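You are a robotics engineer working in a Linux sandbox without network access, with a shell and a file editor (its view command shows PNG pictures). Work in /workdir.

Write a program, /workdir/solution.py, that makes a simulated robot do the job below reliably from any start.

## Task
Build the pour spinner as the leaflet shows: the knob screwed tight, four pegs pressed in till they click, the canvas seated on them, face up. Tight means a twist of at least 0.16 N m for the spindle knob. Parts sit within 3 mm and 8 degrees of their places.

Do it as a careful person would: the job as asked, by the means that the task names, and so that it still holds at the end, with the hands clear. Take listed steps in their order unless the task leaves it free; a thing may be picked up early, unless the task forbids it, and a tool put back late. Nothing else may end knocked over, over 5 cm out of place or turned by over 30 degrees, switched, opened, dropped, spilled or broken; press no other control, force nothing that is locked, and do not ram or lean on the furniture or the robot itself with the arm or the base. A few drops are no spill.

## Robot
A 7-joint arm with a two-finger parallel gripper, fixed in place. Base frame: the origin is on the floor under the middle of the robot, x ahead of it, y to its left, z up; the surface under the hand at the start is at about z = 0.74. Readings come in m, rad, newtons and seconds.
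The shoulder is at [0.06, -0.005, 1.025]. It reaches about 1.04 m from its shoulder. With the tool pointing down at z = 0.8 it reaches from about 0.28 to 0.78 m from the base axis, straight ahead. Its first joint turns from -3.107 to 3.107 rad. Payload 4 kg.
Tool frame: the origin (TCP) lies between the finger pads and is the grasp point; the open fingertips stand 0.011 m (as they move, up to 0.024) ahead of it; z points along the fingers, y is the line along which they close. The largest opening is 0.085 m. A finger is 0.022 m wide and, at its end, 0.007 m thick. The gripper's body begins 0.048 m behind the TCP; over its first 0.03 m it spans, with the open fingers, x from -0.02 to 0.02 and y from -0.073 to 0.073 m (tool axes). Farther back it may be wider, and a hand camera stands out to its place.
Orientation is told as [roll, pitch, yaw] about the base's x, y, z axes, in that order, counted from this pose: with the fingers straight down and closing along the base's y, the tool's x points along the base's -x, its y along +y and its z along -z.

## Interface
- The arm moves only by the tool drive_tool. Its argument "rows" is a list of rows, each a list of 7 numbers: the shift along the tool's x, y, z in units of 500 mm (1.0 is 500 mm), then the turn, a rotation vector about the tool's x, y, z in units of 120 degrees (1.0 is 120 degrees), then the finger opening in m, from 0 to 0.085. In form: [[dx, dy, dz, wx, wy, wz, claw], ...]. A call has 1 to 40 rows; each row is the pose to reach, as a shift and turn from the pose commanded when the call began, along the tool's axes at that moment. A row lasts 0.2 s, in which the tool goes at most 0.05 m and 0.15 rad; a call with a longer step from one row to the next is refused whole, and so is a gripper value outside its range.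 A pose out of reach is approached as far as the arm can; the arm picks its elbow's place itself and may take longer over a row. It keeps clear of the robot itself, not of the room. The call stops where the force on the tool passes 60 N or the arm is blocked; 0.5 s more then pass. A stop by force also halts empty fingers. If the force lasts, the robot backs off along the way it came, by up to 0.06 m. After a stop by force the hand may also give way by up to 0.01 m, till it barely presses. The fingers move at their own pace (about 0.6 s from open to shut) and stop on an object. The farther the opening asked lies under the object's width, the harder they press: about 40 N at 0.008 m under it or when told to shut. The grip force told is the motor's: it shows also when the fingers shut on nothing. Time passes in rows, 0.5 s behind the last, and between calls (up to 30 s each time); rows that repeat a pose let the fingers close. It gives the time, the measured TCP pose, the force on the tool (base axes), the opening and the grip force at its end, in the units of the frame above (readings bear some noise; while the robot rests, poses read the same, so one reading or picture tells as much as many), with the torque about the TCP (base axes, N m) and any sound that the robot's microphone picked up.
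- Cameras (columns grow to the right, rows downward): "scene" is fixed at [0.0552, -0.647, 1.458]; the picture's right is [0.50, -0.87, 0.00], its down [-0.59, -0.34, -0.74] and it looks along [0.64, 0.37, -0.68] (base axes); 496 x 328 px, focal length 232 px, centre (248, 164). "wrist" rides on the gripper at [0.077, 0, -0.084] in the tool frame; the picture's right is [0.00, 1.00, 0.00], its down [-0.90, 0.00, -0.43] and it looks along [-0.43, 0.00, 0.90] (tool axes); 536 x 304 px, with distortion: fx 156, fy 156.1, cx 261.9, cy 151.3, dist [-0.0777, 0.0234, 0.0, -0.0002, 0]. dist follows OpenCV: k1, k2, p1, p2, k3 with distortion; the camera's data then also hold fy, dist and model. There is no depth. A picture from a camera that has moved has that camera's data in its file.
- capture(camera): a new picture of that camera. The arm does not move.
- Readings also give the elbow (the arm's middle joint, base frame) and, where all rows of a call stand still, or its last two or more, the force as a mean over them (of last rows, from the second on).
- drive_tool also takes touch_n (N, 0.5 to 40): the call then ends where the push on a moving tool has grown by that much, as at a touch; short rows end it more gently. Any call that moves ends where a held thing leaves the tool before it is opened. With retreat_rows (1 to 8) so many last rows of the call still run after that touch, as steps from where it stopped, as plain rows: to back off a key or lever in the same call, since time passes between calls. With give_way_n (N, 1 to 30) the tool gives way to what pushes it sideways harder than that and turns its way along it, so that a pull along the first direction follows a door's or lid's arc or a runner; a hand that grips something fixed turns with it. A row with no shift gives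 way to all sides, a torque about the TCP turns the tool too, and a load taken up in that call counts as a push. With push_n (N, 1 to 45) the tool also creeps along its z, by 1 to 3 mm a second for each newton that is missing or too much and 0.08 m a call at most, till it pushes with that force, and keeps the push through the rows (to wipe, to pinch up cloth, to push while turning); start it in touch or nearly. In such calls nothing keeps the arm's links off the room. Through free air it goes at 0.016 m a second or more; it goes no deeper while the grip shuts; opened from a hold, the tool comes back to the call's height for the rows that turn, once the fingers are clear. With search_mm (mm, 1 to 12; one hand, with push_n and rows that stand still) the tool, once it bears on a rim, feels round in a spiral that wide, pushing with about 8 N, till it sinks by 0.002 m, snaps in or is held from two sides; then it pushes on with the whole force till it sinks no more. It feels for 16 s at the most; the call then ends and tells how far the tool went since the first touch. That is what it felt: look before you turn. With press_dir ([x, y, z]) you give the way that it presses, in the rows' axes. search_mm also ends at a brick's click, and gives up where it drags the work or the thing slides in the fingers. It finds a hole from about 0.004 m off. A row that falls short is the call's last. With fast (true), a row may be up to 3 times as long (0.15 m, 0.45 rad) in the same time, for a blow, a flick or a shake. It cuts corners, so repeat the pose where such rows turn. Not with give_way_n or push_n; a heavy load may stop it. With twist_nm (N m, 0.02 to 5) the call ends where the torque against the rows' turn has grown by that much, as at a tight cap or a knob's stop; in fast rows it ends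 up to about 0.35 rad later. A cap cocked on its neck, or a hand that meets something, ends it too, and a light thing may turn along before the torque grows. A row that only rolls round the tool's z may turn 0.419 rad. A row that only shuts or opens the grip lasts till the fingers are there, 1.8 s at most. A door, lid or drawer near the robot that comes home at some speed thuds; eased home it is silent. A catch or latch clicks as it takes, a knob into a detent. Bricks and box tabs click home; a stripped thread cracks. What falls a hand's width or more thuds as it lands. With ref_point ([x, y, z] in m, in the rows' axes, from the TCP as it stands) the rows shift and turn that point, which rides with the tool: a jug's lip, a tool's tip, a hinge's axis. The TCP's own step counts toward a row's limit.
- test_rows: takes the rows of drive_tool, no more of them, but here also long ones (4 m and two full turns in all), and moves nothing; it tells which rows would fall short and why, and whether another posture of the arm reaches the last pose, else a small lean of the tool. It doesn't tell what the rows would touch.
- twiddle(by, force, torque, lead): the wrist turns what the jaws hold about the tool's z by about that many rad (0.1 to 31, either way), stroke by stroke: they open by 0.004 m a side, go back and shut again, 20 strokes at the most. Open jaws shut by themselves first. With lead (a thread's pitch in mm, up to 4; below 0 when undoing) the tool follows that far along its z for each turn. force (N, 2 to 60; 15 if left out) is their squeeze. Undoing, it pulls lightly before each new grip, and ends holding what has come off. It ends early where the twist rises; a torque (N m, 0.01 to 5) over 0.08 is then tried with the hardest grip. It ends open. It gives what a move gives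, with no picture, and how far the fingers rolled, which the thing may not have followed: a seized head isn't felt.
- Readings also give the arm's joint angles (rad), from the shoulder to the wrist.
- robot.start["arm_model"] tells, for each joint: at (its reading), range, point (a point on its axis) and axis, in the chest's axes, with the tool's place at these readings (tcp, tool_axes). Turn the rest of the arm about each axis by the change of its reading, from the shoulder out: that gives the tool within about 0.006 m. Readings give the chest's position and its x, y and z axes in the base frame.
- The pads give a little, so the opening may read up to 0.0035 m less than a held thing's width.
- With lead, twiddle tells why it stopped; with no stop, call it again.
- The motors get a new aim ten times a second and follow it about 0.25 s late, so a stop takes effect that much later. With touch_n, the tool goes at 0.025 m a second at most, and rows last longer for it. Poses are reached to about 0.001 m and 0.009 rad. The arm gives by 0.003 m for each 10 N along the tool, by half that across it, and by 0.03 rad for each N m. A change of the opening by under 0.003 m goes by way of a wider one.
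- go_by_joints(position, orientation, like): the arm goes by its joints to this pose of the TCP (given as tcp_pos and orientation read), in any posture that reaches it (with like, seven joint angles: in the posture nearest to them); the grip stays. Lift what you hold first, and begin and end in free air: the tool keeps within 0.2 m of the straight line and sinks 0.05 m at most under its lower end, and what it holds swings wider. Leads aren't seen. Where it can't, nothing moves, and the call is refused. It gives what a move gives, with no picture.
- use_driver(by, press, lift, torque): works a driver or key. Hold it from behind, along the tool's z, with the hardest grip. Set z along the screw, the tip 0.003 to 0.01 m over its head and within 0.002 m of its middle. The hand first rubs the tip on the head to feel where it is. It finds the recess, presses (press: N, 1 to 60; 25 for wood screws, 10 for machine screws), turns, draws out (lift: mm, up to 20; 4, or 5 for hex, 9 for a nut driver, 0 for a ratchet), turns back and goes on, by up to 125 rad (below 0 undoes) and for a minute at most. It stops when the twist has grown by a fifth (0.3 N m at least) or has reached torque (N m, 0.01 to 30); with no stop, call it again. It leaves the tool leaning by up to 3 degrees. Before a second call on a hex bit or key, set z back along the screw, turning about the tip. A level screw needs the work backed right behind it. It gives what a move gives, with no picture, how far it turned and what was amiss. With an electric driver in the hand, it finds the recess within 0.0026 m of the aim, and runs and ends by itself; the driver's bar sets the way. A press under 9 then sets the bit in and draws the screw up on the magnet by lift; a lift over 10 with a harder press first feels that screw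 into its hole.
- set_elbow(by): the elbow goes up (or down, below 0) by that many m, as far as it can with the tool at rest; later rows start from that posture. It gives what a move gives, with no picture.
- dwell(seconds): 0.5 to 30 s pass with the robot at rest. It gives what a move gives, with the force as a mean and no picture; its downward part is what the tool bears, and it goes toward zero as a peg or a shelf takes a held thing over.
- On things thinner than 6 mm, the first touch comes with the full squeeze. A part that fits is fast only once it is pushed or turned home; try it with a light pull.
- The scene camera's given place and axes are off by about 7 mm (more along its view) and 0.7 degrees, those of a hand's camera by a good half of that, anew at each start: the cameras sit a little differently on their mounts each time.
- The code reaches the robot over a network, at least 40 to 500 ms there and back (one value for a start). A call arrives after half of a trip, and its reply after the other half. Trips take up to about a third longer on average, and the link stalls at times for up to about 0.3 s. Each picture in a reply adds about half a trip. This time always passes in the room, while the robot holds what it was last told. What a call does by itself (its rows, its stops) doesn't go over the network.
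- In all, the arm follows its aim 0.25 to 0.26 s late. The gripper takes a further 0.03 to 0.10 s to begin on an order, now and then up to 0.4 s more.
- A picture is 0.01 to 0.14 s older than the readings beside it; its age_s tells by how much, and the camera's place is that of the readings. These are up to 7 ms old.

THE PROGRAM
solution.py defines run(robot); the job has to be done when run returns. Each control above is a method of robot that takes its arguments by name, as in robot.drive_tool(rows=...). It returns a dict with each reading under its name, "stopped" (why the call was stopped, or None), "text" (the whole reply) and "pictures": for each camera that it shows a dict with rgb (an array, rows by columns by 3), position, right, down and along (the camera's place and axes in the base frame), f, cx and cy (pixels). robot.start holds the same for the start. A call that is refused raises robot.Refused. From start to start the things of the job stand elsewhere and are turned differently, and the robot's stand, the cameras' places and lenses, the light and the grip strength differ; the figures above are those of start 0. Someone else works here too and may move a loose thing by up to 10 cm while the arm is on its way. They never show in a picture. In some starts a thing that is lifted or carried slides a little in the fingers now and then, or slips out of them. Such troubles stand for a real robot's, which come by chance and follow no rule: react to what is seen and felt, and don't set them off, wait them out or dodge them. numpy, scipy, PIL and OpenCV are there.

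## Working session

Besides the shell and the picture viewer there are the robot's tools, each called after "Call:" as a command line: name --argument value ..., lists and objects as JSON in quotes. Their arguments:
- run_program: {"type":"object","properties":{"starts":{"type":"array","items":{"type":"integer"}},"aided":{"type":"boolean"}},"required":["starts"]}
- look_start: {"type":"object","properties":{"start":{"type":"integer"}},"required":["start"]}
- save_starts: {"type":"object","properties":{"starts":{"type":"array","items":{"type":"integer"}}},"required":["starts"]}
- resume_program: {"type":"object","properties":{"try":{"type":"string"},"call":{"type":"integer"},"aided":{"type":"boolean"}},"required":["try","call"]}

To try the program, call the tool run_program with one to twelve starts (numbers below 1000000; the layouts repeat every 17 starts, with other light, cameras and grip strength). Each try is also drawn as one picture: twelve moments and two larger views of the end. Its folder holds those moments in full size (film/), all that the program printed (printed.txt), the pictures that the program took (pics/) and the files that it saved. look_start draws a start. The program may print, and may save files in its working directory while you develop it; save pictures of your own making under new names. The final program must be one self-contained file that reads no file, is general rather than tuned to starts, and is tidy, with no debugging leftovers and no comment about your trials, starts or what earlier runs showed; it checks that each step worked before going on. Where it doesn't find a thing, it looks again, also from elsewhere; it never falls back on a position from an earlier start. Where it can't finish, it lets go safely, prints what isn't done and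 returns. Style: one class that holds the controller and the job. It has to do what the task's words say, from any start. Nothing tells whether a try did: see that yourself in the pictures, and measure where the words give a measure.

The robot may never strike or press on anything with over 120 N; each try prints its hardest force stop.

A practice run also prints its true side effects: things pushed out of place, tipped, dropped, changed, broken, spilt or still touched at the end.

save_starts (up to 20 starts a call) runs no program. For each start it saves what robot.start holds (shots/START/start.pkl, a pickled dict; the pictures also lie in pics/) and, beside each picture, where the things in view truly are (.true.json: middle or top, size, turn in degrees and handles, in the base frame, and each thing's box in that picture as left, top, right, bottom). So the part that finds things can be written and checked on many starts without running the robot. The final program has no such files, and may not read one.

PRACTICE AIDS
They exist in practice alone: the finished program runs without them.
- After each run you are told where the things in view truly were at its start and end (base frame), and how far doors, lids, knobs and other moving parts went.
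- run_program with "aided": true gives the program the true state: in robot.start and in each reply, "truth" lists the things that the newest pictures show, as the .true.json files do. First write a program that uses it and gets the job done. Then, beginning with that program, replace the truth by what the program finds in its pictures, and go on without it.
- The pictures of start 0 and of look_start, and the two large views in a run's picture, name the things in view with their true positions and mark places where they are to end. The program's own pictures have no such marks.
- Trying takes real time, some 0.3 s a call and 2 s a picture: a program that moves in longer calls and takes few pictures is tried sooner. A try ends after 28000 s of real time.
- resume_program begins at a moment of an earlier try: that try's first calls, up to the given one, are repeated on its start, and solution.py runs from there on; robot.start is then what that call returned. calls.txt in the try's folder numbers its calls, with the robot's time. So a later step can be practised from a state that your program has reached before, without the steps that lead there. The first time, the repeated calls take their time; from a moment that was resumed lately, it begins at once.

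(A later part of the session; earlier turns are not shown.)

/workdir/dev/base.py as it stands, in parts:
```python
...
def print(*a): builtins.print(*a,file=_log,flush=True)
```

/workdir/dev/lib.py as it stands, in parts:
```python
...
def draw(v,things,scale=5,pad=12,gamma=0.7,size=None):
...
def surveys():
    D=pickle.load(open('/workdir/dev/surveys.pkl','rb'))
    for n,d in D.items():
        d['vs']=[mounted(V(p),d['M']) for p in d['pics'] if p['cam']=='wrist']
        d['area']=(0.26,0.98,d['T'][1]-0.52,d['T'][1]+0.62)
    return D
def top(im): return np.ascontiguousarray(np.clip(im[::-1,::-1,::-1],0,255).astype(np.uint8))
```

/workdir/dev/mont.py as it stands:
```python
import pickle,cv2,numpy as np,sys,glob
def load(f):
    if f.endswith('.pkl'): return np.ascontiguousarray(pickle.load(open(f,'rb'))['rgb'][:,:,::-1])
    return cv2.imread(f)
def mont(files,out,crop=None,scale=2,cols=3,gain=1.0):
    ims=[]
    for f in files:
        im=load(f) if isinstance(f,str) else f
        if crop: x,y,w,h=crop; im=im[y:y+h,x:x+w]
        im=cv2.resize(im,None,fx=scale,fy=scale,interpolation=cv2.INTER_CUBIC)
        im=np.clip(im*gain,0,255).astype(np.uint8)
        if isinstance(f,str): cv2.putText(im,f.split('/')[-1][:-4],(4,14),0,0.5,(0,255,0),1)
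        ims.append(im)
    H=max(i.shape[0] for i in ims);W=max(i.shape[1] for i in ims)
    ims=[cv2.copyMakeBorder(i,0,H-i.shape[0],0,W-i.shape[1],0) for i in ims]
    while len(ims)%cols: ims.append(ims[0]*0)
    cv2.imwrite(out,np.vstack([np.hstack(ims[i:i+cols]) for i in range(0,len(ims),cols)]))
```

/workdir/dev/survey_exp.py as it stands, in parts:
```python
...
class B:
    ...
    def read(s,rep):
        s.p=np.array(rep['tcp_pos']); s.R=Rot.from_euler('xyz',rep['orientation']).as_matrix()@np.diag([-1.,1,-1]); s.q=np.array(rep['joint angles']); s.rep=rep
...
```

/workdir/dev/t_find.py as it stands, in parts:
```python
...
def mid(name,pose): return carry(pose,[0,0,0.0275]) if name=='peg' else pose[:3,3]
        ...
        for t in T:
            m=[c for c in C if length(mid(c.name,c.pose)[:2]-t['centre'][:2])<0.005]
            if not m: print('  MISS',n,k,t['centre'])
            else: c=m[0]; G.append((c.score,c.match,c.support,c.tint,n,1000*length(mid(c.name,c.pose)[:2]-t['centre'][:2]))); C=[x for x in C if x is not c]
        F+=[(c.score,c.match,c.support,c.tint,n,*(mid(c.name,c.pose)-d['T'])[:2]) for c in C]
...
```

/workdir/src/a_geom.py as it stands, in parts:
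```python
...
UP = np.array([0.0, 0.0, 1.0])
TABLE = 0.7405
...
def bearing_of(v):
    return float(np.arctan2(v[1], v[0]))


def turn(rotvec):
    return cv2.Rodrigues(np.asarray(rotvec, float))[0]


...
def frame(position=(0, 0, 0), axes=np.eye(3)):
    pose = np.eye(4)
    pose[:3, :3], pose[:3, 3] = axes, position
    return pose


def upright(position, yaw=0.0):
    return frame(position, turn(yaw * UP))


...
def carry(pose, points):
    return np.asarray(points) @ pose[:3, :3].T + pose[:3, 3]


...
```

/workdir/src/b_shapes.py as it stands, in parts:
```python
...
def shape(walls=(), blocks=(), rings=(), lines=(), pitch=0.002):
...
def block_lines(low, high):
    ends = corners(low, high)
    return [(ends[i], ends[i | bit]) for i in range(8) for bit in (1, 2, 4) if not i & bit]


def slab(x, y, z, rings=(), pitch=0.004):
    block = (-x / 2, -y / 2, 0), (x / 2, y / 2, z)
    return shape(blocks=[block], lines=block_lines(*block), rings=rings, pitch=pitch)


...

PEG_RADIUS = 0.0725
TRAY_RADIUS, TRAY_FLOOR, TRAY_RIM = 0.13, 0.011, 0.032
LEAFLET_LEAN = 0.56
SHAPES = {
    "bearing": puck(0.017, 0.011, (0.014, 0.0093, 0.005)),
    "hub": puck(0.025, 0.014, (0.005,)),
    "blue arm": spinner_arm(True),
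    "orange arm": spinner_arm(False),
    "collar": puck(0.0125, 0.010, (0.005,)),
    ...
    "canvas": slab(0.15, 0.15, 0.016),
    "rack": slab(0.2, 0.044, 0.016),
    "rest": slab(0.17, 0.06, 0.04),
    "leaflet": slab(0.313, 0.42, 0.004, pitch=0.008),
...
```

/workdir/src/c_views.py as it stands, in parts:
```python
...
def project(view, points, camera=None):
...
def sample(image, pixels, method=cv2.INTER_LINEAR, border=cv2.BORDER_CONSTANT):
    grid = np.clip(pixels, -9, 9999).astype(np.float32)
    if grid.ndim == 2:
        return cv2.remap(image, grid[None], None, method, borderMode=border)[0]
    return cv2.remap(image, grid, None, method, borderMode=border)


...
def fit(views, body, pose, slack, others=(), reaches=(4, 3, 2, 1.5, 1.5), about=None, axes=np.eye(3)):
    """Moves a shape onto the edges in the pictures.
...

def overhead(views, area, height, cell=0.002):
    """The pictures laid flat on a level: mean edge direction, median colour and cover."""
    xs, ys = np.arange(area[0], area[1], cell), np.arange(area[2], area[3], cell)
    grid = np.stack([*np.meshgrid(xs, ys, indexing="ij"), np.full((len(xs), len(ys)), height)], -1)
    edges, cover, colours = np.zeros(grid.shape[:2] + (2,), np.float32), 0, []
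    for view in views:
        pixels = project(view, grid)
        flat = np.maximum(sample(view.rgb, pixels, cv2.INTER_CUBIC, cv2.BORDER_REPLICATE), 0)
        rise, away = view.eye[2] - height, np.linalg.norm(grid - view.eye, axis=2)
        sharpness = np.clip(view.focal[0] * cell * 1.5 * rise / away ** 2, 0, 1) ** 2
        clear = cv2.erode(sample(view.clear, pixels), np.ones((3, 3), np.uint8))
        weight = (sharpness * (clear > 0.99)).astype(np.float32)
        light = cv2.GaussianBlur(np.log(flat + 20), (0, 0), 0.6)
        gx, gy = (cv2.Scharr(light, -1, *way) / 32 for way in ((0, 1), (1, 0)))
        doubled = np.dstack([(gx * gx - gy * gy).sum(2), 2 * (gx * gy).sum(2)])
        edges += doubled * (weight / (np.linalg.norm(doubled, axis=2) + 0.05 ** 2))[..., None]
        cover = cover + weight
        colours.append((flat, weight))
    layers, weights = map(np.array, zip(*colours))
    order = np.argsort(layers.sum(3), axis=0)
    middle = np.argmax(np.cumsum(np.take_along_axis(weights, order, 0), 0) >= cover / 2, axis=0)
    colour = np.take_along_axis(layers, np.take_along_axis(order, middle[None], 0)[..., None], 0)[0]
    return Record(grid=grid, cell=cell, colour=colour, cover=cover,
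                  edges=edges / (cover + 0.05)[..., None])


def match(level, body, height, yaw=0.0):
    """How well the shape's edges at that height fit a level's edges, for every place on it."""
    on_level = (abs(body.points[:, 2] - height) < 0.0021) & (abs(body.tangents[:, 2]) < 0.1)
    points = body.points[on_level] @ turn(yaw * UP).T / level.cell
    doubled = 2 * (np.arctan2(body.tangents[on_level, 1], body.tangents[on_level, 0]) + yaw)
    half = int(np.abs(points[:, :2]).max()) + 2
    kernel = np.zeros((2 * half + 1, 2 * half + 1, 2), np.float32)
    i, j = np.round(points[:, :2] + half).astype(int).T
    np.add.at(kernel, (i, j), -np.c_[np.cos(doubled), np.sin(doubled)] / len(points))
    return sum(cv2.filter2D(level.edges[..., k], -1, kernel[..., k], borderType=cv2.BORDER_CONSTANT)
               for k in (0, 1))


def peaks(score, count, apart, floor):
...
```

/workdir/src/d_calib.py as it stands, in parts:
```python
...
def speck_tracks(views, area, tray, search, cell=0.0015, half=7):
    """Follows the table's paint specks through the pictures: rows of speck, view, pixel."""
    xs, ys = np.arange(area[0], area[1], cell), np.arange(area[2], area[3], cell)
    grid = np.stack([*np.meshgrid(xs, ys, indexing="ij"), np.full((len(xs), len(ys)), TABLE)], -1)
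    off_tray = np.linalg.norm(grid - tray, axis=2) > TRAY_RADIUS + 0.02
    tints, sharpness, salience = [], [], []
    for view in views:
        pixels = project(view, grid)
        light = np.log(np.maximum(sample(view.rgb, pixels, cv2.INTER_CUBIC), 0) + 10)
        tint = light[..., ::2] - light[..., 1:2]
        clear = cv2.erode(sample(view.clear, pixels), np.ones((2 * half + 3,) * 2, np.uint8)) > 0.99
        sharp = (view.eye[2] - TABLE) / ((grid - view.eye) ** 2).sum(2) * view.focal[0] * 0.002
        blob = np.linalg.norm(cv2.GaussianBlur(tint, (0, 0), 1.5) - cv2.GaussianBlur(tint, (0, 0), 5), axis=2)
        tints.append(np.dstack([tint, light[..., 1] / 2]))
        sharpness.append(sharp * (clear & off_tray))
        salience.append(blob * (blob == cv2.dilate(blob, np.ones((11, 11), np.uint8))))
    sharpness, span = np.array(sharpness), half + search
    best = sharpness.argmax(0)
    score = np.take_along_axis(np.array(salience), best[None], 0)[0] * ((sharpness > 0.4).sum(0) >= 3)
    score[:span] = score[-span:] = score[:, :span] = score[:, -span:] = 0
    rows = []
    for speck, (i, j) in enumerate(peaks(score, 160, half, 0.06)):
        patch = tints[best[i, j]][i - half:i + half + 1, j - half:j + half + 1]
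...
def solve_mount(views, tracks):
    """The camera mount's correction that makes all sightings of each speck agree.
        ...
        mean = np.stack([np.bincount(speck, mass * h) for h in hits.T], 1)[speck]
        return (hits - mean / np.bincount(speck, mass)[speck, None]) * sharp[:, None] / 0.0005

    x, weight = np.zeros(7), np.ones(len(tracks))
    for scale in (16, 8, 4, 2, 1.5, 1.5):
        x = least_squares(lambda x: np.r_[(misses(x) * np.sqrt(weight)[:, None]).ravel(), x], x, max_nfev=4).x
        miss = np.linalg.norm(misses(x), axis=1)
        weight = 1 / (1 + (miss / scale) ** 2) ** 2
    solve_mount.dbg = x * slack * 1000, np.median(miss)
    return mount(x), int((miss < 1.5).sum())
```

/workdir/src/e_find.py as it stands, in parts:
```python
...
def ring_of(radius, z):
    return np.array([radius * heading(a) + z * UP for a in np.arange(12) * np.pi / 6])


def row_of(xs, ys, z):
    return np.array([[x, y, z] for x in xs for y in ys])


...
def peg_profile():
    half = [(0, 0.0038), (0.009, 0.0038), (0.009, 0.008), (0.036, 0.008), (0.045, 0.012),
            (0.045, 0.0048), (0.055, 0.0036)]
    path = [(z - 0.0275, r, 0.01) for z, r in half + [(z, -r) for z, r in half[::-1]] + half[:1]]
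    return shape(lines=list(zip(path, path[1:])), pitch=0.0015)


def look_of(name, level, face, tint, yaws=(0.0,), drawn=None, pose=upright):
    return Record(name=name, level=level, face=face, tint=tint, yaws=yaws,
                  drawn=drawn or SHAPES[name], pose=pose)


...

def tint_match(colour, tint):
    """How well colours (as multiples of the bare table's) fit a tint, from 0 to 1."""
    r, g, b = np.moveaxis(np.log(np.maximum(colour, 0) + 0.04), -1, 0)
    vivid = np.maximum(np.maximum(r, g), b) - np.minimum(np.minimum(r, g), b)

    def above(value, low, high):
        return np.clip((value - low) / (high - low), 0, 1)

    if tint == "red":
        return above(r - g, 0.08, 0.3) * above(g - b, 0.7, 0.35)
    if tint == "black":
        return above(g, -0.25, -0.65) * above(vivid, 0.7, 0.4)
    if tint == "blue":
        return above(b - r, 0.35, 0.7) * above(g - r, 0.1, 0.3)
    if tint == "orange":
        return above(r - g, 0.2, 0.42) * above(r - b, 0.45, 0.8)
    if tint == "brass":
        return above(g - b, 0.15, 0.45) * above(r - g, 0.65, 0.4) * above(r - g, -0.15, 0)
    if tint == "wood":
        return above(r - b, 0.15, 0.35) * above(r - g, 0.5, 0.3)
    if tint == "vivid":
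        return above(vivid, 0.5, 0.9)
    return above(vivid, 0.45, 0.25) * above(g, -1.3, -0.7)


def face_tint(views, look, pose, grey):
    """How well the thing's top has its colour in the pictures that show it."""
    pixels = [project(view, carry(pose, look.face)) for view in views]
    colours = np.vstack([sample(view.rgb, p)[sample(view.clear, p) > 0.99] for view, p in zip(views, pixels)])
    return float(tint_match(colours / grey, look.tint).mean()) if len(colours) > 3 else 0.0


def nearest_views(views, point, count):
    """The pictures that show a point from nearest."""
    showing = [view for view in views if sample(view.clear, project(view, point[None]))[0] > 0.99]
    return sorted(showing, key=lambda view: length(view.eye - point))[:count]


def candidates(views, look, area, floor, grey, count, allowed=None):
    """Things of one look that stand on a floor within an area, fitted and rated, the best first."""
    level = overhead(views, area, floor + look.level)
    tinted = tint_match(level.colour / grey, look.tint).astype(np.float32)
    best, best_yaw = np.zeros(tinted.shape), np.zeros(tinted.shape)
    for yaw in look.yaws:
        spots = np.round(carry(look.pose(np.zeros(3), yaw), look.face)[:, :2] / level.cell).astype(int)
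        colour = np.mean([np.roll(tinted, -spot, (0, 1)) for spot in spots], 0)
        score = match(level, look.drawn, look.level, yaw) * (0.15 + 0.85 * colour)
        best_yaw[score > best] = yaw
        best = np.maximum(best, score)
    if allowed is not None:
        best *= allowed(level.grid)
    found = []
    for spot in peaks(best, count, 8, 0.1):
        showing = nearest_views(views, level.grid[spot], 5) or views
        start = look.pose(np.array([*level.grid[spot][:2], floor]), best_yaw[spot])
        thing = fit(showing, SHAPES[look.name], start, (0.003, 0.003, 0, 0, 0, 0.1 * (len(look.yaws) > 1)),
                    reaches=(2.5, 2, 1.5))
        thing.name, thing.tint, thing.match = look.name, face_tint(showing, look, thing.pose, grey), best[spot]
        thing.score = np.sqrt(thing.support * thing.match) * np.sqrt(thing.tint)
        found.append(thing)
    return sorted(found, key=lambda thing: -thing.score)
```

```bash
cat /tmp/bash_jobs.1000/e372fbaa511a/stdout /tmp/bash_jobs.1000/e372fbaa511a/stderr
```

```text
bearing 17 2.3s maxerr 1.7 
 worst true [  0.45   0.43   0.7    0.66 107.     1.02] [  0.51   0.58   0.73   0.62 104.     1.46] [  0.61   0.76   0.67   0.73 106.     1.71] 
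 best false [  0.3    0.31   0.29   1.   115.     0.28  -0.36] [  0.3    0.31   0.28   1.   113.     0.28  -0.35] [  0.29   0.33   0.27   0.99 104.     0.28  -0.35]
hub 17 2.4s maxerr 1.7 
 worst true [  0.74   0.79   0.77   0.91 109.     0.49] [  0.75   0.79   0.71   1.   108.     0.39] [  0.76   0.75   0.8    0.95 115.     0.35] 
 best false [  0.3    0.35   0.46   0.55 118.     0.    -0.  ] [  0.28   0.37   0.44   0.48 109.     0.     0.  ] [  0.27   0.36   0.23   0.87 115.     0.     0.45]
blue arm 17 5.9s maxerr 1.6 
 worst true [  0.67   0.71   0.71   0.9  108.     1.24] [  0.74   0.74   0.78   0.95 110.     1.59] [  0.75   0.81   0.78   0.9  115.     0.7 ] 
 best false [  0.48   0.43   0.56   0.95 102.     0.16   0.37] [  0.47   0.42   0.54   0.97 102.     0.15   0.33] [  0.47   0.44   0.53   0.93 106.    -0.03   0.28]
orange arm 17 5.4s maxerr 1.6 
 worst true [  0.8    0.79   0.81   0.99 107.     0.61] [  0.8    0.82   0.77   1.   104.     1.57] [  0.8    0.81   0.79   1.   108.     0.67] 
 best false [  0.59   0.56   0.61   1.   112.     0.09   0.29] [  0.58   0.54   0.61   1.   102.    -0.11   0.3 ] [  0.58   0.55   0.6    1.   102.    -0.1    0.26]
collar 17 2.6s maxerr 1.7 
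 worst true [  0.68   0.72   0.71   0.9  108.     1.06] [  0.78   0.83   0.86   0.86 112.     0.72] [  0.79   0.82   0.83   0.93 106.     1.3 ] 
 best false [  0.26   0.32   0.4    0.54 117.    -0.2    0.4 ] [  0.26   0.27   0.26   1.   108.     0.29   0.44] [  0.26   0.27   0.24   1.   107.     0.29   0.44]
knob 17 2.7s maxerr 2.1 
 worst true [  0.69   0.82   0.67   0.88 113.     1.18] [  0.74   0.82   0.72   0.91 109.     0.75] [  0.75   0.88   0.65   1.   111.     0.53] 
 best false [  0.39   0.4    0.37   1.   117.    -0.18   0.08] [  0.38   0.44   0.34   0.97 116.    -0.     0.35] [  0.38   0.4    0.36   1.   106.     0.02   0.2 ]
peg 63 3.1s maxerr 3.1 
 worst true [  0.5    0.56   0.44   1.   114.     3.11] [  0.5    0.56   0.57   0.79 114.     1.18] [  0.51   0.53   0.56   0.88 104.     0.98] 
 best false [  0.3    0.3    0.4    0.75 116.     0.3    0.4 ] [  0.29   0.33   0.26   0.99 102.     0.31   0.4 ] [  0.28   0.33   0.24   1.   103.     0.29   0.4 ]
lying peg 5 4.6s maxerr 1.5 
 worst true [  0.35   0.37   0.4    0.84 108.     0.4 ] [  0.44   0.38   0.5    1.   115.     0.68] [  0.49   0.43   0.57   1.   107.     0.89] 
 best false [  0.37   0.44   0.32   1.   116.     0.16  -0.1 ] [  0.34   0.39   0.31   0.95 109.     0.14  -0.01] [  0.34   0.37   0.31   1.   116.     0.16  -0.13]
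canvas 17 6.3s maxerr 1.7 
 worst true [  0.8    0.82   0.78   1.   108.     0.82] [  0.81   0.83   0.79   1.   111.     0.52] [  0.82   0.9    0.75   1.   114.     0.78] 
 best false [  0.49   0.47   0.5    1.   106.     0.02  -0.27] [  0.48   0.51   0.46   1.   105.     0.07  -0.35] [  0.48   0.51   0.45   1.   111.    -0.03  -0.29]
  MISS 103 rack [0.606, -0.56, 0.748]
  MISS 104 rack [0.656, -0.51, 0.748]
  MISS 107 rack [0.6, -0.3, 0.748]
  MISS 110 rack [0.606, -0.51, 0.748]
  MISS 113 rack [0.606, -0.56, 0.748]
  MISS 116 rack [0.611, -0.501, 0.748]
  MISS 117 rack [0.606, -0.46, 0.748]
rack 10 6.7s maxerr 4.8 
 worst true [  0.49   0.57   0.45   0.93 106.     4.75] [  0.5    0.61   0.42   0.99 118.     1.68] [  0.5    0.62   0.41   0.99 109.     4.07] 
 best false [  0.63   0.7    0.56   1.   113.    -0.02  -0.18] [  0.58   0.68   0.5    1.   107.    -0.02  -0.22] [  0.58   0.69   0.51   0.95 110.    -0.02  -0.18]
```

```bash
cd /workdir; python - <<'EOF'
exec(open('/workdir/dev/lib.py').read())
D=surveys(); ims=[]
print([t for t in D[103]['truth'] if 'rack' in t['name'] or 'rest' in t['name']])
for n in (103,106,114):
    d=D[n]; t=[t for t in d['truth'] if 'rack' in t['name']][0]; p=upright([*t['centre'][:2],TABLE],np.radians(t['yaw']+90))
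    for v in nearest_views(d['vs'],p[:3,3],2): ims.append(draw(v,[(SHAPES['rack'],p)],size=400))
for n,d in D.items():
    for t in d['truth']:
        if t['tilt']>30 and 'peg' in t['name']:
            c=np.array(t['centre']); C=candidates(d['vs'],LOOKS['lying peg'],(c[0]-.06,c[0]+.06,c[1]-.06,c[1]+.06),TABLE,np.array([140,135,125]),1)
            for v in nearest_views(d['vs'],c,2): ims.append(draw(v,[(SHAPES['peg'],C[0].pose)],size=400,pad=22))
mont(ims,'v/a.png',scale=1,cols=4)
EOF
```

```text
[{'name': 'peg rack', 'centre': [0.606, -0.56, 0.748], 'size': [0.044, 0.2, 0.016], 'yaw': -90.0, 'tilt': 0, 'foot_top_z': [0.74, 0.756]}, {'name': 'canvas rest', 'centre': [0.672, -0.743, 0.76], 'size': [0.06, 0.17, 0.04], 'yaw': -97.0, 'tilt': 0, 'foot_top_z': [0.74, 0.78]}]
```

View /workdir/v/a.png

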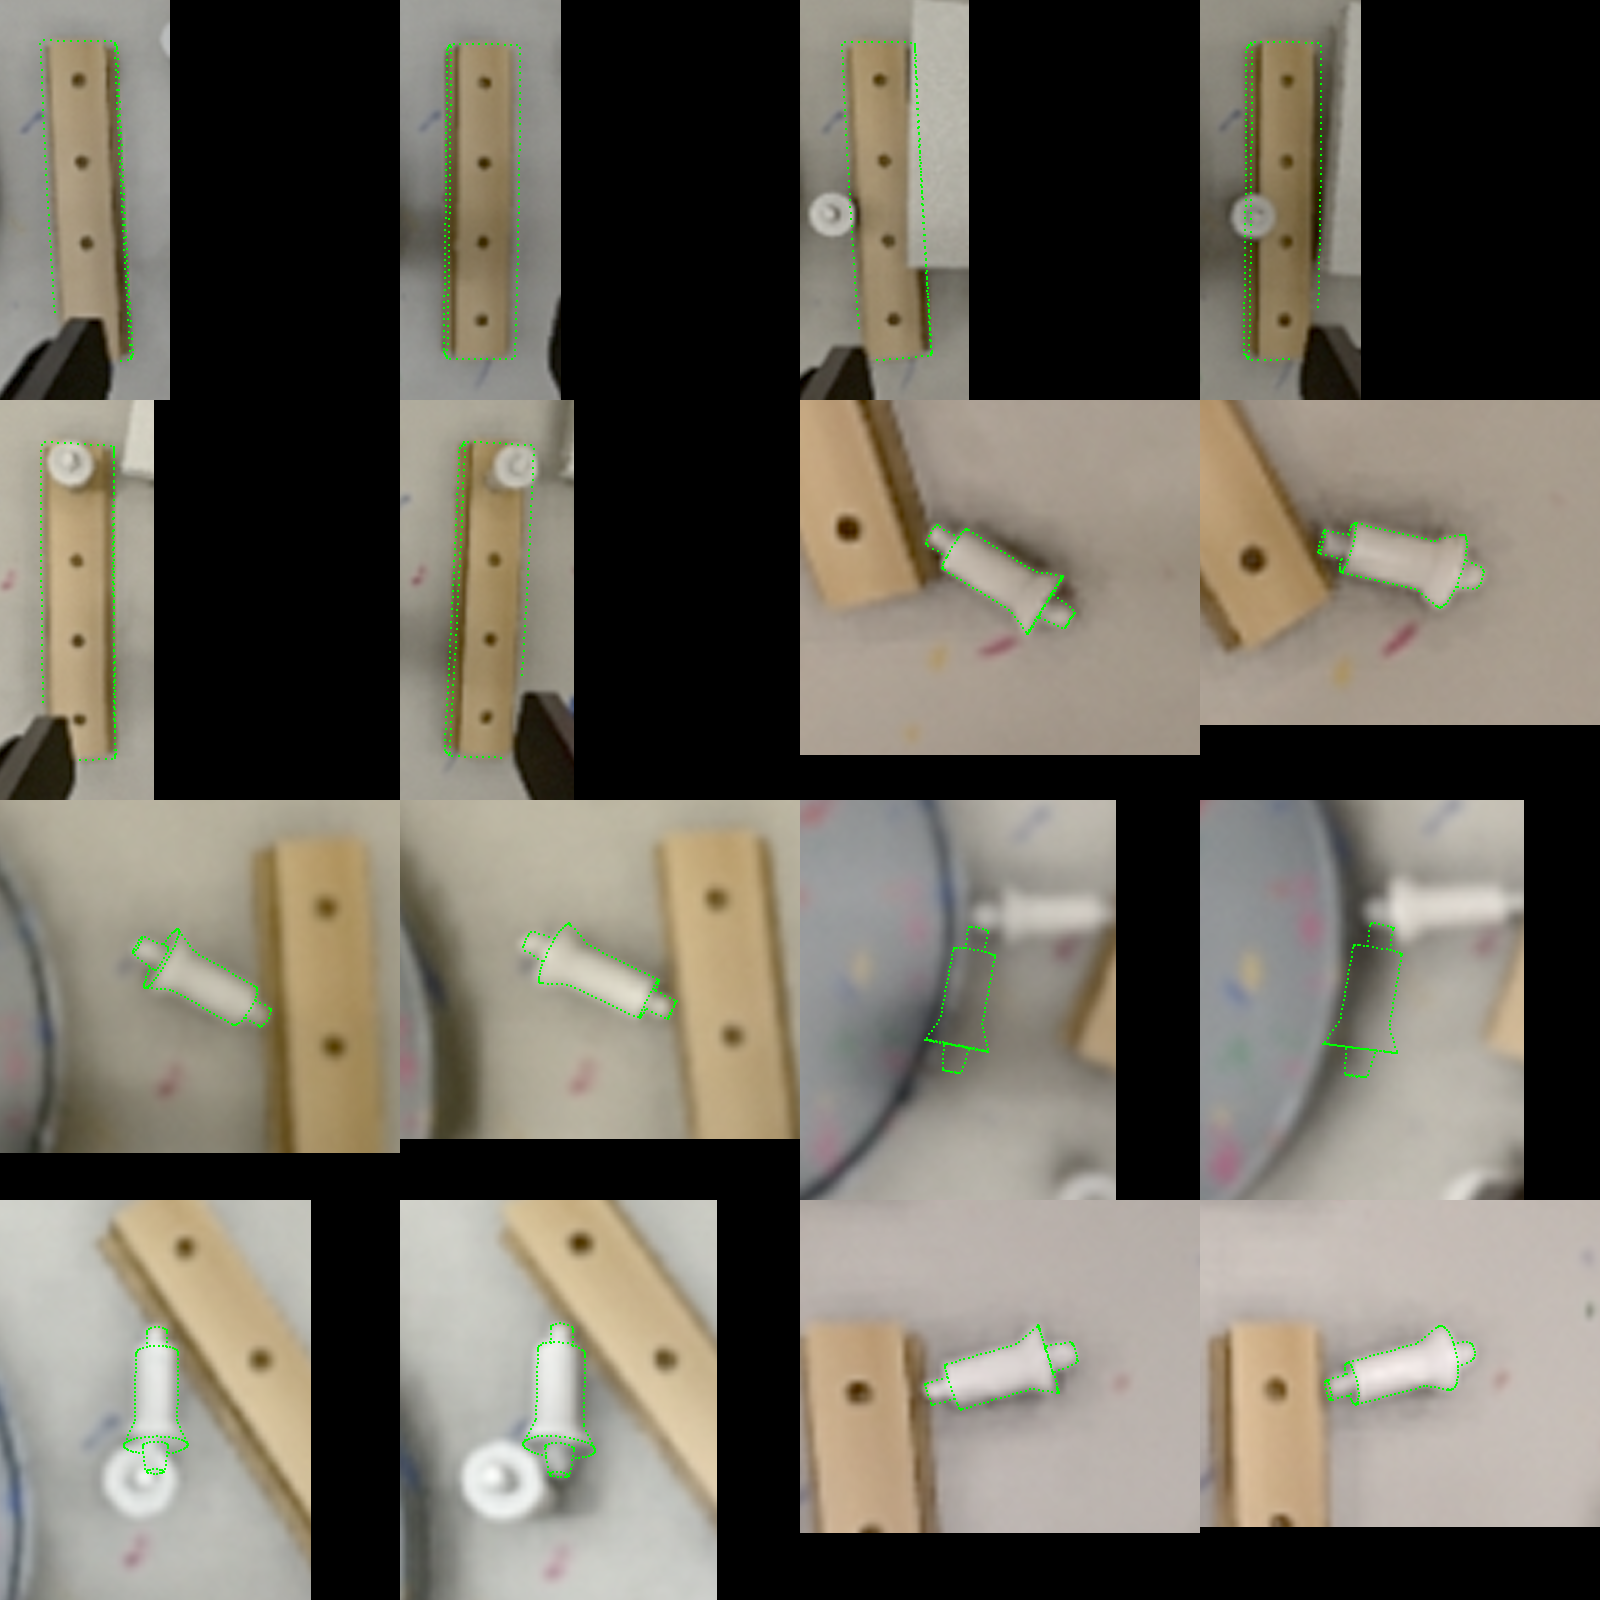

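```bash
cd /workdir; python - <<'EOF'
import re
s=open('src/b_shapes.py').read()
s=s.replace('''    "rack": slab(0.2, 0.044, 0.016),
''','''    "rack": peg_rack(),
''')
s=s.replace('''PEG_RADIUS = 0.0725''','''def peg_rack():
    bar, foot = ((-0.1, -0.016, 0), (0.1, 0.016, 0.016)), ((-0.1, -0.022, 0), (0.1, 0.022, 0.005))
    return shape(blocks=[bar, foot], lines=block_lines(*bar), pitch=0.004,
                 rings=[(0.004, 0.016, x, 0) for x in (-0.075, -0.025, 0.025, 0.075)])


PEG_RADIUS = 0.0725''')
open('src/b_shapes.py','w').write(s)

s=open('src/c_views.py').read()
a=s.index('def overhead'); b=s.index('def match')
s=s[:a]+'''def level_grid(area, height, cell):
    xs, ys = np.arange(area[0], area[1], cell), np.arange(area[2], area[3], cell)
    return np.stack([*np.meshgrid(xs, ys, indexing="ij"), np.full((len(xs), len(ys)), height)], -1)


def lay_flat(view, grid):
    """A picture laid on a level grid, and its sharpness there in pixels a cell (0 where hidden)."""
    rows, columns = grid.shape[:2]
    cell = grid[1, 0, 0] - grid[0, 0, 0]
    i, j = np.mgrid[:rows // 4 + 2, :columns // 4 + 2]
    sparse = grid[0, 0] + np.stack([i, j, 0 * i], -1) * 4 * cell
    sharp = view.focal[0] * cell * (view.eye[2] - grid[0, 0, 2]) / ((sparse - view.eye) ** 2).sum(2)
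    dense = cv2.warpAffine(np.dstack([project(view, sparse), sharp]).astype(np.float32),
                           np.diag([4.0, 4.0, 1.0])[:2], (columns, rows))
    pixels = dense[..., :2]
    flat = np.maximum(sample(view.rgb, pixels, cv2.INTER_CUBIC, cv2.BORDER_REPLICATE), 0)
    return flat, np.maximum(dense[..., 2], 0) * (sample(view.clear, pixels) > 0.99)


def overhead(views, area, height, cell=0.002):
    """The pictures laid flat on a level: mean edge direction, median colour and cover."""
    grid = level_grid(area, height, cell)
    edges, layers, weights = 0, [], []
    for view in views:
        flat, sharp = lay_flat(view, grid)
        weight = np.minimum(1.5 * cv2.erode(sharp, np.ones((3, 3), np.uint8)), 1) ** 2
        light = cv2.GaussianBlur(np.log(flat + 20), (0, 0), 0.6)
        gx, gy = (cv2.Scharr(light, -1, *way) / 32 for way in ((0, 1), (1, 0)))
        doubled = [cv2.transform(part, np.ones((1, 3))) for part in (gx * gx - gy * gy, 2 * gx * gy)]
        edges = edges + np.array(doubled) * weight / (cv2.magnitude(*doubled) + 0.05 ** 2)
        layers.append(flat)
        weights.append(weight)
    layers, weights = np.array(layers), np.array(weights)
    cover, order = weights.sum(0), np.argsort(layers[..., 1], axis=0)
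    middle = np.argmax(np.cumsum(np.take_along_axis(weights, order, 0), 0) >= cover / 2, axis=0)
    colour = np.take_along_axis(layers, np.take_along_axis(order, middle[None], 0)[..., None], 0)[0]
    return Record(grid=grid, cell=cell, colour=colour, cover=cover, edges=edges / (cover + 0.05))


'''+s[b:]
s=s.replace("level.edges[..., k]","level.edges[k]")
open('src/c_views.py','w').write(s)

s=open('src/d_calib.py').read()
a=s.index('    xs, ys = np.arange'); b=s.index('        blob = ')
s=s[:a]+'''    grid = level_grid(area, TABLE, cell)
    off_tray = np.linalg.norm(grid - tray, axis=2) > TRAY_RADIUS + 0.02
    tints, sharpness, salience = [], [], []
    for view in views:
        flat, sharp = lay_flat(view, grid)
        light = np.log(flat + 10)
        tint = light[..., ::2] - light[..., 1:2]
'''+s[b:]
s=s.replace("sharpness.append(sharp * (clear & off_tray))","sharpness.append(cv2.erode(sharp, np.ones((2 * half + 3,) * 2, np.uint8)) * off_tray * 0.002 / cell)")
s=s.replace("    solve_mount.dbg = x * slack * 1000, np.median(miss)\n","")
open('src/d_calib.py','w').write(s)

s=open('src/e_find.py').read()
a=s.index('def look_of'); b=s.index('def tint_match')
s=s[:a]+'''def look_of(name, level, face, tint, least, yaws=(0.0,), drawn=None, pose=upright, beside=None):
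    """How a thing shows: the height of its clearest edges, spots on its top and their tint,
    the least score that counts, the turns to try, and spots beside it that are darker."""
    return Record(name=name, level=level, face=face, tint=tint, least=least, yaws=yaws,
                  drawn=drawn or SHAPES[name], pose=pose, beside=beside)


HALF_TURN = np.arange(45) * np.pi / 45
ARM_FACE = row_of((-0.06, -0.04, -0.02, 0.02, 0.04, 0.06), (-0.004, 0.004), 0.014)
PEG_AXIS = np.outer((0.014, 0.02, 0.026, 0.032, 0.038), UP)
LOOKS = {
    "bearing": look_of("bearing", 0.011, ring_of(0.0117, 0.011), "red", 0.38),
    "hub": look_of("hub", 0.014, ring_of(0.017, 0.014), "black", 0.45),
    "blue arm": look_of("blue arm", 0.014, ARM_FACE, "blue", 0.5, HALF_TURN),
    "orange arm": look_of("orange arm", 0.014, ARM_FACE, "orange", 0.5, HALF_TURN),
    "collar": look_of("collar", 0.010, ring_of(0.009, 0.010), "brass", 0.42),
    "knob": look_of("knob", 0.012, ring_of(0.009, 0.0175), "black", 0.48),
    "peg": look_of("peg", 0.045, ring_of(0.0085, 0.045), "white", 0.38),
    "lying peg": look_of("peg", 0.010, PEG_AXIS, "white", 0.28, np.arange(30) * np.pi / 15, peg_profile(),
                         lying, np.r_[PEG_AXIS[:4] + (0, 0.013, 0), PEG_AXIS[:4] - (0, 0.013, 0)]),
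    "canvas": look_of("canvas", 0.016, row_of((-0.05, 0, 0.05), (-0.05, 0, 0.05), 0.016), "white", 0.55,
                      HALF_TURN[:23]),
    "rack": look_of("rack", 0.016, row_of((-0.09, -0.05, 0, 0.05, 0.09), (-0.008, 0.008), 0.016), "wood", 0.45,
                    HALF_TURN),
}


def above(value, low, high):
    return np.clip((value - low) / (high - low), 0, 1)


'''+s[b:]
s=s.replace('''
    def above(value, low, high):
        return np.clip((value - low) / (high - low), 0, 1)

    if''','''    if''')
a=s.index('def face_tint'); b=s.index('def nearest_views')
s=s[:a]+'''def colours_at(views, points):
    pixels = [project(view, points) for view in views]
    return np.vstack([sample(view.rgb, p)[sample(view.clear, p) > 0.99] for view, p in zip(views, pixels)])


def face_tint(views, look, pose, grey):
    """How well the thing's top has its colour in the pictures that show it."""
    colours = colours_at(views, carry(pose, look.face))
    if len(colours) < 3:
        return 0.0
    tint = float(tint_match(colours / grey, look.tint).mean())
    if look.beside is not None:
        beside = colours_at(views, carry(pose, look.beside))
        tint *= above(np.log((colours.mean() + 9) / (beside.mean() + 9)), 0.02, 0.15) if len(beside) else 0
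    return tint


'''+s[b:]
a=s.index('def candidates')
s=s[:a]+'''def mean_over(level, image, points):
    """For every place on a level, the image's mean at these points around it."""
    spots = np.round(points[:, :2] / level.cell).astype(int)
    half = np.abs(spots).max()
    padded = cv2.copyMakeBorder(image, half, half, half, half, cv2.BORDER_REPLICATE)
    return sum(padded[i:i + image.shape[0], j:j + image.shape[1]] for i, j in spots + half) / len(spots)


def candidates(views, look, area, floor, grey, count, allowed=None):
    """Things of one look that stand on a floor within an area, fitted and rated, the best first."""
    level = overhead(views, area, floor + look.level)
    tinted = tint_match(level.colour / grey, look.tint).astype(np.float32)
    light = np.log(level.colour[..., 1] + 9)
    best, best_yaw = np.zeros(tinted.shape), np.zeros(tinted.shape)
    for yaw in look.yaws:
        pose = look.pose(np.zeros(3), yaw)
        colour = mean_over(level, tinted, carry(pose, look.face))
        if look.beside is not None:
            colour *= above(mean_over(level, light, carry(pose, look.face))
                            - mean_over(level, light, carry(pose, look.beside)), 0.02, 0.15)
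        score = match(level, look.drawn, look.level, yaw) * (0.15 + 0.85 * colour)
        best_yaw[score > best] = yaw
        best = np.maximum(best, score)
    if allowed is not None:
        best *= allowed(level.grid)
    found = []
    for spot in peaks(best, count, 8, 0.12):
        showing = nearest_views(views, level.grid[spot], 5) or views
        start = look.pose(np.array([*level.grid[spot][:2], floor]), best_yaw[spot])
        result = fit(showing, SHAPES[look.name], start, (0.003, 0.003, 0, 0, 0, 0.1 * (len(look.yaws) > 1)),
                     reaches=(2.5, 2, 1.5))
        score = np.sqrt(result.support * best[spot] * face_tint(showing, look, result.pose, grey))
        found.append(Record(body=SHAPES[look.name], look=look, pose=result.pose, floor=floor, score=score))
    return sorted(found, key=lambda thing: -thing.score)


def find_tray(views, area):
    level = overhead(views, area, TABLE + TRAY_RIM, 0.005)
    for spot in peaks(match(level, SHAPES["tray"], TRAY_RIM), 1, 1, 0.55):
        start = upright([*level.grid[spot][:2], TABLE])
        return fit(views, SHAPES["tray"], start, (0.01, 0.01, 0, 0, 0, 0)).pose
    return None


def find_leaflet(views, tray):
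    """The leaflet that leans behind the tray, found by its long lower edge."""
    x, y = tray[:2]
    level = overhead(views, (x + TRAY_RADIUS, x + 0.34, y - 0.45, y + 0.45), TABLE + 0.004, 0.003)
    foot = shape(lines=[((0, -0.21, 0), (0, 0.21, 0))], pitch=0.003)
    found = []
    for yaw in np.arange(-0.2, 0.21, 0.0125):
        score = match(level, foot, 0, yaw)
        found += [(score[spot], yaw, level.grid[spot]) for spot in peaks(score, 1, 1, 0.25)]
    fits = []
    for _, yaw, middle in sorted(found, key=lambda entry: -entry[0])[:2]:
        for aside in np.arange(-0.03, 0.031, 0.01):
            start = upright(middle, yaw) @ frame((0, aside, 0), turn([0, LEAFLET_LEAN - np.pi / 2, 0]))
            fits.append(fit(nearest_views(views, middle, 4) or views, SHAPES["leaflet"],
                            start @ frame((0.1565, 0, -0.004)), (0.01, 0.01, 0, 0, 0, 0.03), reaches=(4, 3, 2)))
    return max(fits, key=lambda result: result.support).pose if fits else None


def find_bottles(views, area, grey):
    """Tall vivid things: places that every picture shows coloured, both low down and higher up."""
    votes = []
    for height in (0.03, 0.06, 0.09):
        grid = level_grid(area, TABLE + height, 0.005)
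        layers = [lay_flat(view, grid) for view in views]
        vivid = sum(tint_match(flat / grey, "vivid") * sharp ** 2 for flat, sharp in layers)
        votes.append(vivid / (sum(sharp ** 2 for _, sharp in layers) + 0.05))
    solid = cv2.blur(np.min(votes, 0), (7, 7))
    solid *= np.cumsum(solid > 0.7, 0) <= 2
    return [upright([*grid[spot][:2], TABLE]) for spot in peaks(solid, 6, 8, 0.7)]

'''
open('src/e_find.py','w').write(s)
s=open('dev/t_find.py').read()
s=s.replace("mid(c.name","mid(c.look.name").replace("c.score,c.match,c.support,c.tint,n","c.score,n").replace("g[5]","g[2]")
open('dev/t_find.py','w').write(s)
EOF
cat > dev/t_obs.py <<'EOF'
exec(open('/workdir/dev/lib.py').read())
D=surveys()
for n,d in D.items():
    t0=time.time()
    L=overhead(d['vs'],d['area'],TABLE,0.01); grey=np.median(L.colour[L.cover>0.2],0)
    lf=[t for t in d['truth'] if 'leaflet' in t['name']][0]
    p=find_leaflet(d['vs'],d['T']); B=find_bottles(d['vs'],(0.26,1.05,*d['area'][2:]),grey)
    print(n,grey.round(),((p[:3,3]-lf['centre'])*1000).round(),round(np.degrees(bearing_of(p[:3,0]))-lf['yaw']-90,1),[((b[:2,3]-d['T'][:2])*1000).round() for b in B],round(time.time()-t0,1))
EOF
(python dev/t_obs.py > v/o1.txt 2>&1 &) ; python dev/t_find.py rack "lying peg" peg; cat v/o1.txt
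```

```text
rack 17 4.6s maxerr 1.7 
 worst true [  0.64 114.     1.25] [  0.73 106.     0.68] [  0.74 108.     0.76] 
 best false [  0.51 102.    -0.1   -0.18] [  0.47 113.     0.03  -0.19] [  0.46 110.    -0.07  -0.19]
lying peg 5 3.8s maxerr 1.5 
 worst true [  0.35 108.     0.4 ] [  0.44 115.     0.68] [  0.49 107.     0.89] 
 best false [  0.37 116.     0.16  -0.1 ] [  0.34 109.     0.14  -0.01] [  0.34 116.     0.16  -0.13]
peg 63 2.1s maxerr 3.1 
 worst true [  0.5  114.     3.11] [  0.5  114.     1.18] [  0.51 104.     0.98] 
 best false [  0.3 116.    0.3   0.4] [  0.29 102.     0.31   0.4 ] [  0.28 103.     0.29   0.4 ]
102 [149. 134. 120.] [-7.  4.  2.] -0.2 [array([-361.,  610.]), array([279., 435.]), array([269., 355.])] 2.6
103 [121. 120. 115.] [-7. -1.  2.] -0.3 [array([279., 435.]), array([264., 355.])] 2.4
104 [136. 133. 121.] [-8.  0.  2.] 0.3 [array([-356.,  620.])] 2.3
105 [129. 122. 106.] [-7. -0.  2.] -0.3 [array([-361.,  620.])] 2.3
106 [110. 105.  94.] [-7. -1.  2.] -0.2 [array([-356.,  610.]), array([264., 355.])] 2.4
107 [157. 149. 128.] [-7.  1.  2.] 0.6 [array([-361.,  615.])] 2.5
108 [171. 163. 149.] [-8. -3.  2.] 0.4 [array([284., 435.]), array([264., 360.])] 2.4
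109 [141. 135. 117.] [-8. -1.  2.] -0.3 [array([-356.,  610.])] 2.0
110 [160. 158. 148.] [-9.  3.  2.] 0.2 [array([-361.,  610.])] 2.3
111 [168. 156. 143.] [-7.  0.  2.] -0.0 [array([-356.,  610.]), array([264., 360.]), array([279., 435.])] 2.7
112 [156. 155. 148.] [-8.  5.  2.] 0.0 [array([269., 360.])] 2.5
113 [136. 120. 102.] [-9. -1.  2.] -0.1 [array([-356.,  615.]), array([279., 435.]), array([264., 360.])] 2.7
114 [142. 136. 121.] [-6.  0.  2.] -0.0 [array([-366.,  620.])] 2.4
115 [174. 173. 165.] [-8. -1.  2.] -0.0 [] 2.6
116 [169. 158. 151.] [-6.  1.  2.] -0.1 [array([269., 360.])] 2.2
117 [128. 114.  99.] [-7. -6.  2.] 0.2 [array([-356.,  620.]), array([259., 360.])] 2.3
118 [123. 120. 115.] [-6. -6.  2.] 0.2 [array([-406.,  620.])] 2.3
```

```bash
cd /workdir; python - <<'EOF'
exec(open('/workdir/dev/lib.py').read())
D=surveys(); ims=[]
for n in (104,115,107,109):
    d=D[n]; L=overhead(d['vs'],d['area'],TABLE,0.01); grey=np.median(L.colour[L.cover>0.2],0)
    area=(0.7,1.1,*d['area'][2:]); votes=[]
    for height in (0.03, 0.06, 0.09):
        grid = level_grid(area, TABLE + height, 0.005)
        layers = [lay_flat(view, grid) for view in d['vs']]
        vivid = sum(tint_match(flat / grey, "vivid") * sharp ** 2 for flat, sharp in layers)
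        votes.append(vivid / (sum(sharp ** 2 for _, sharp in layers) + 0.05))
    ims.append(top(np.dstack(votes)*255)); ims.append(top(overhead(d['vs'],area,TABLE+0.06,0.005).colour))
mont(ims,'v/a.png',scale=2.5,cols=2)
EOF
```

```text
(no output)
```

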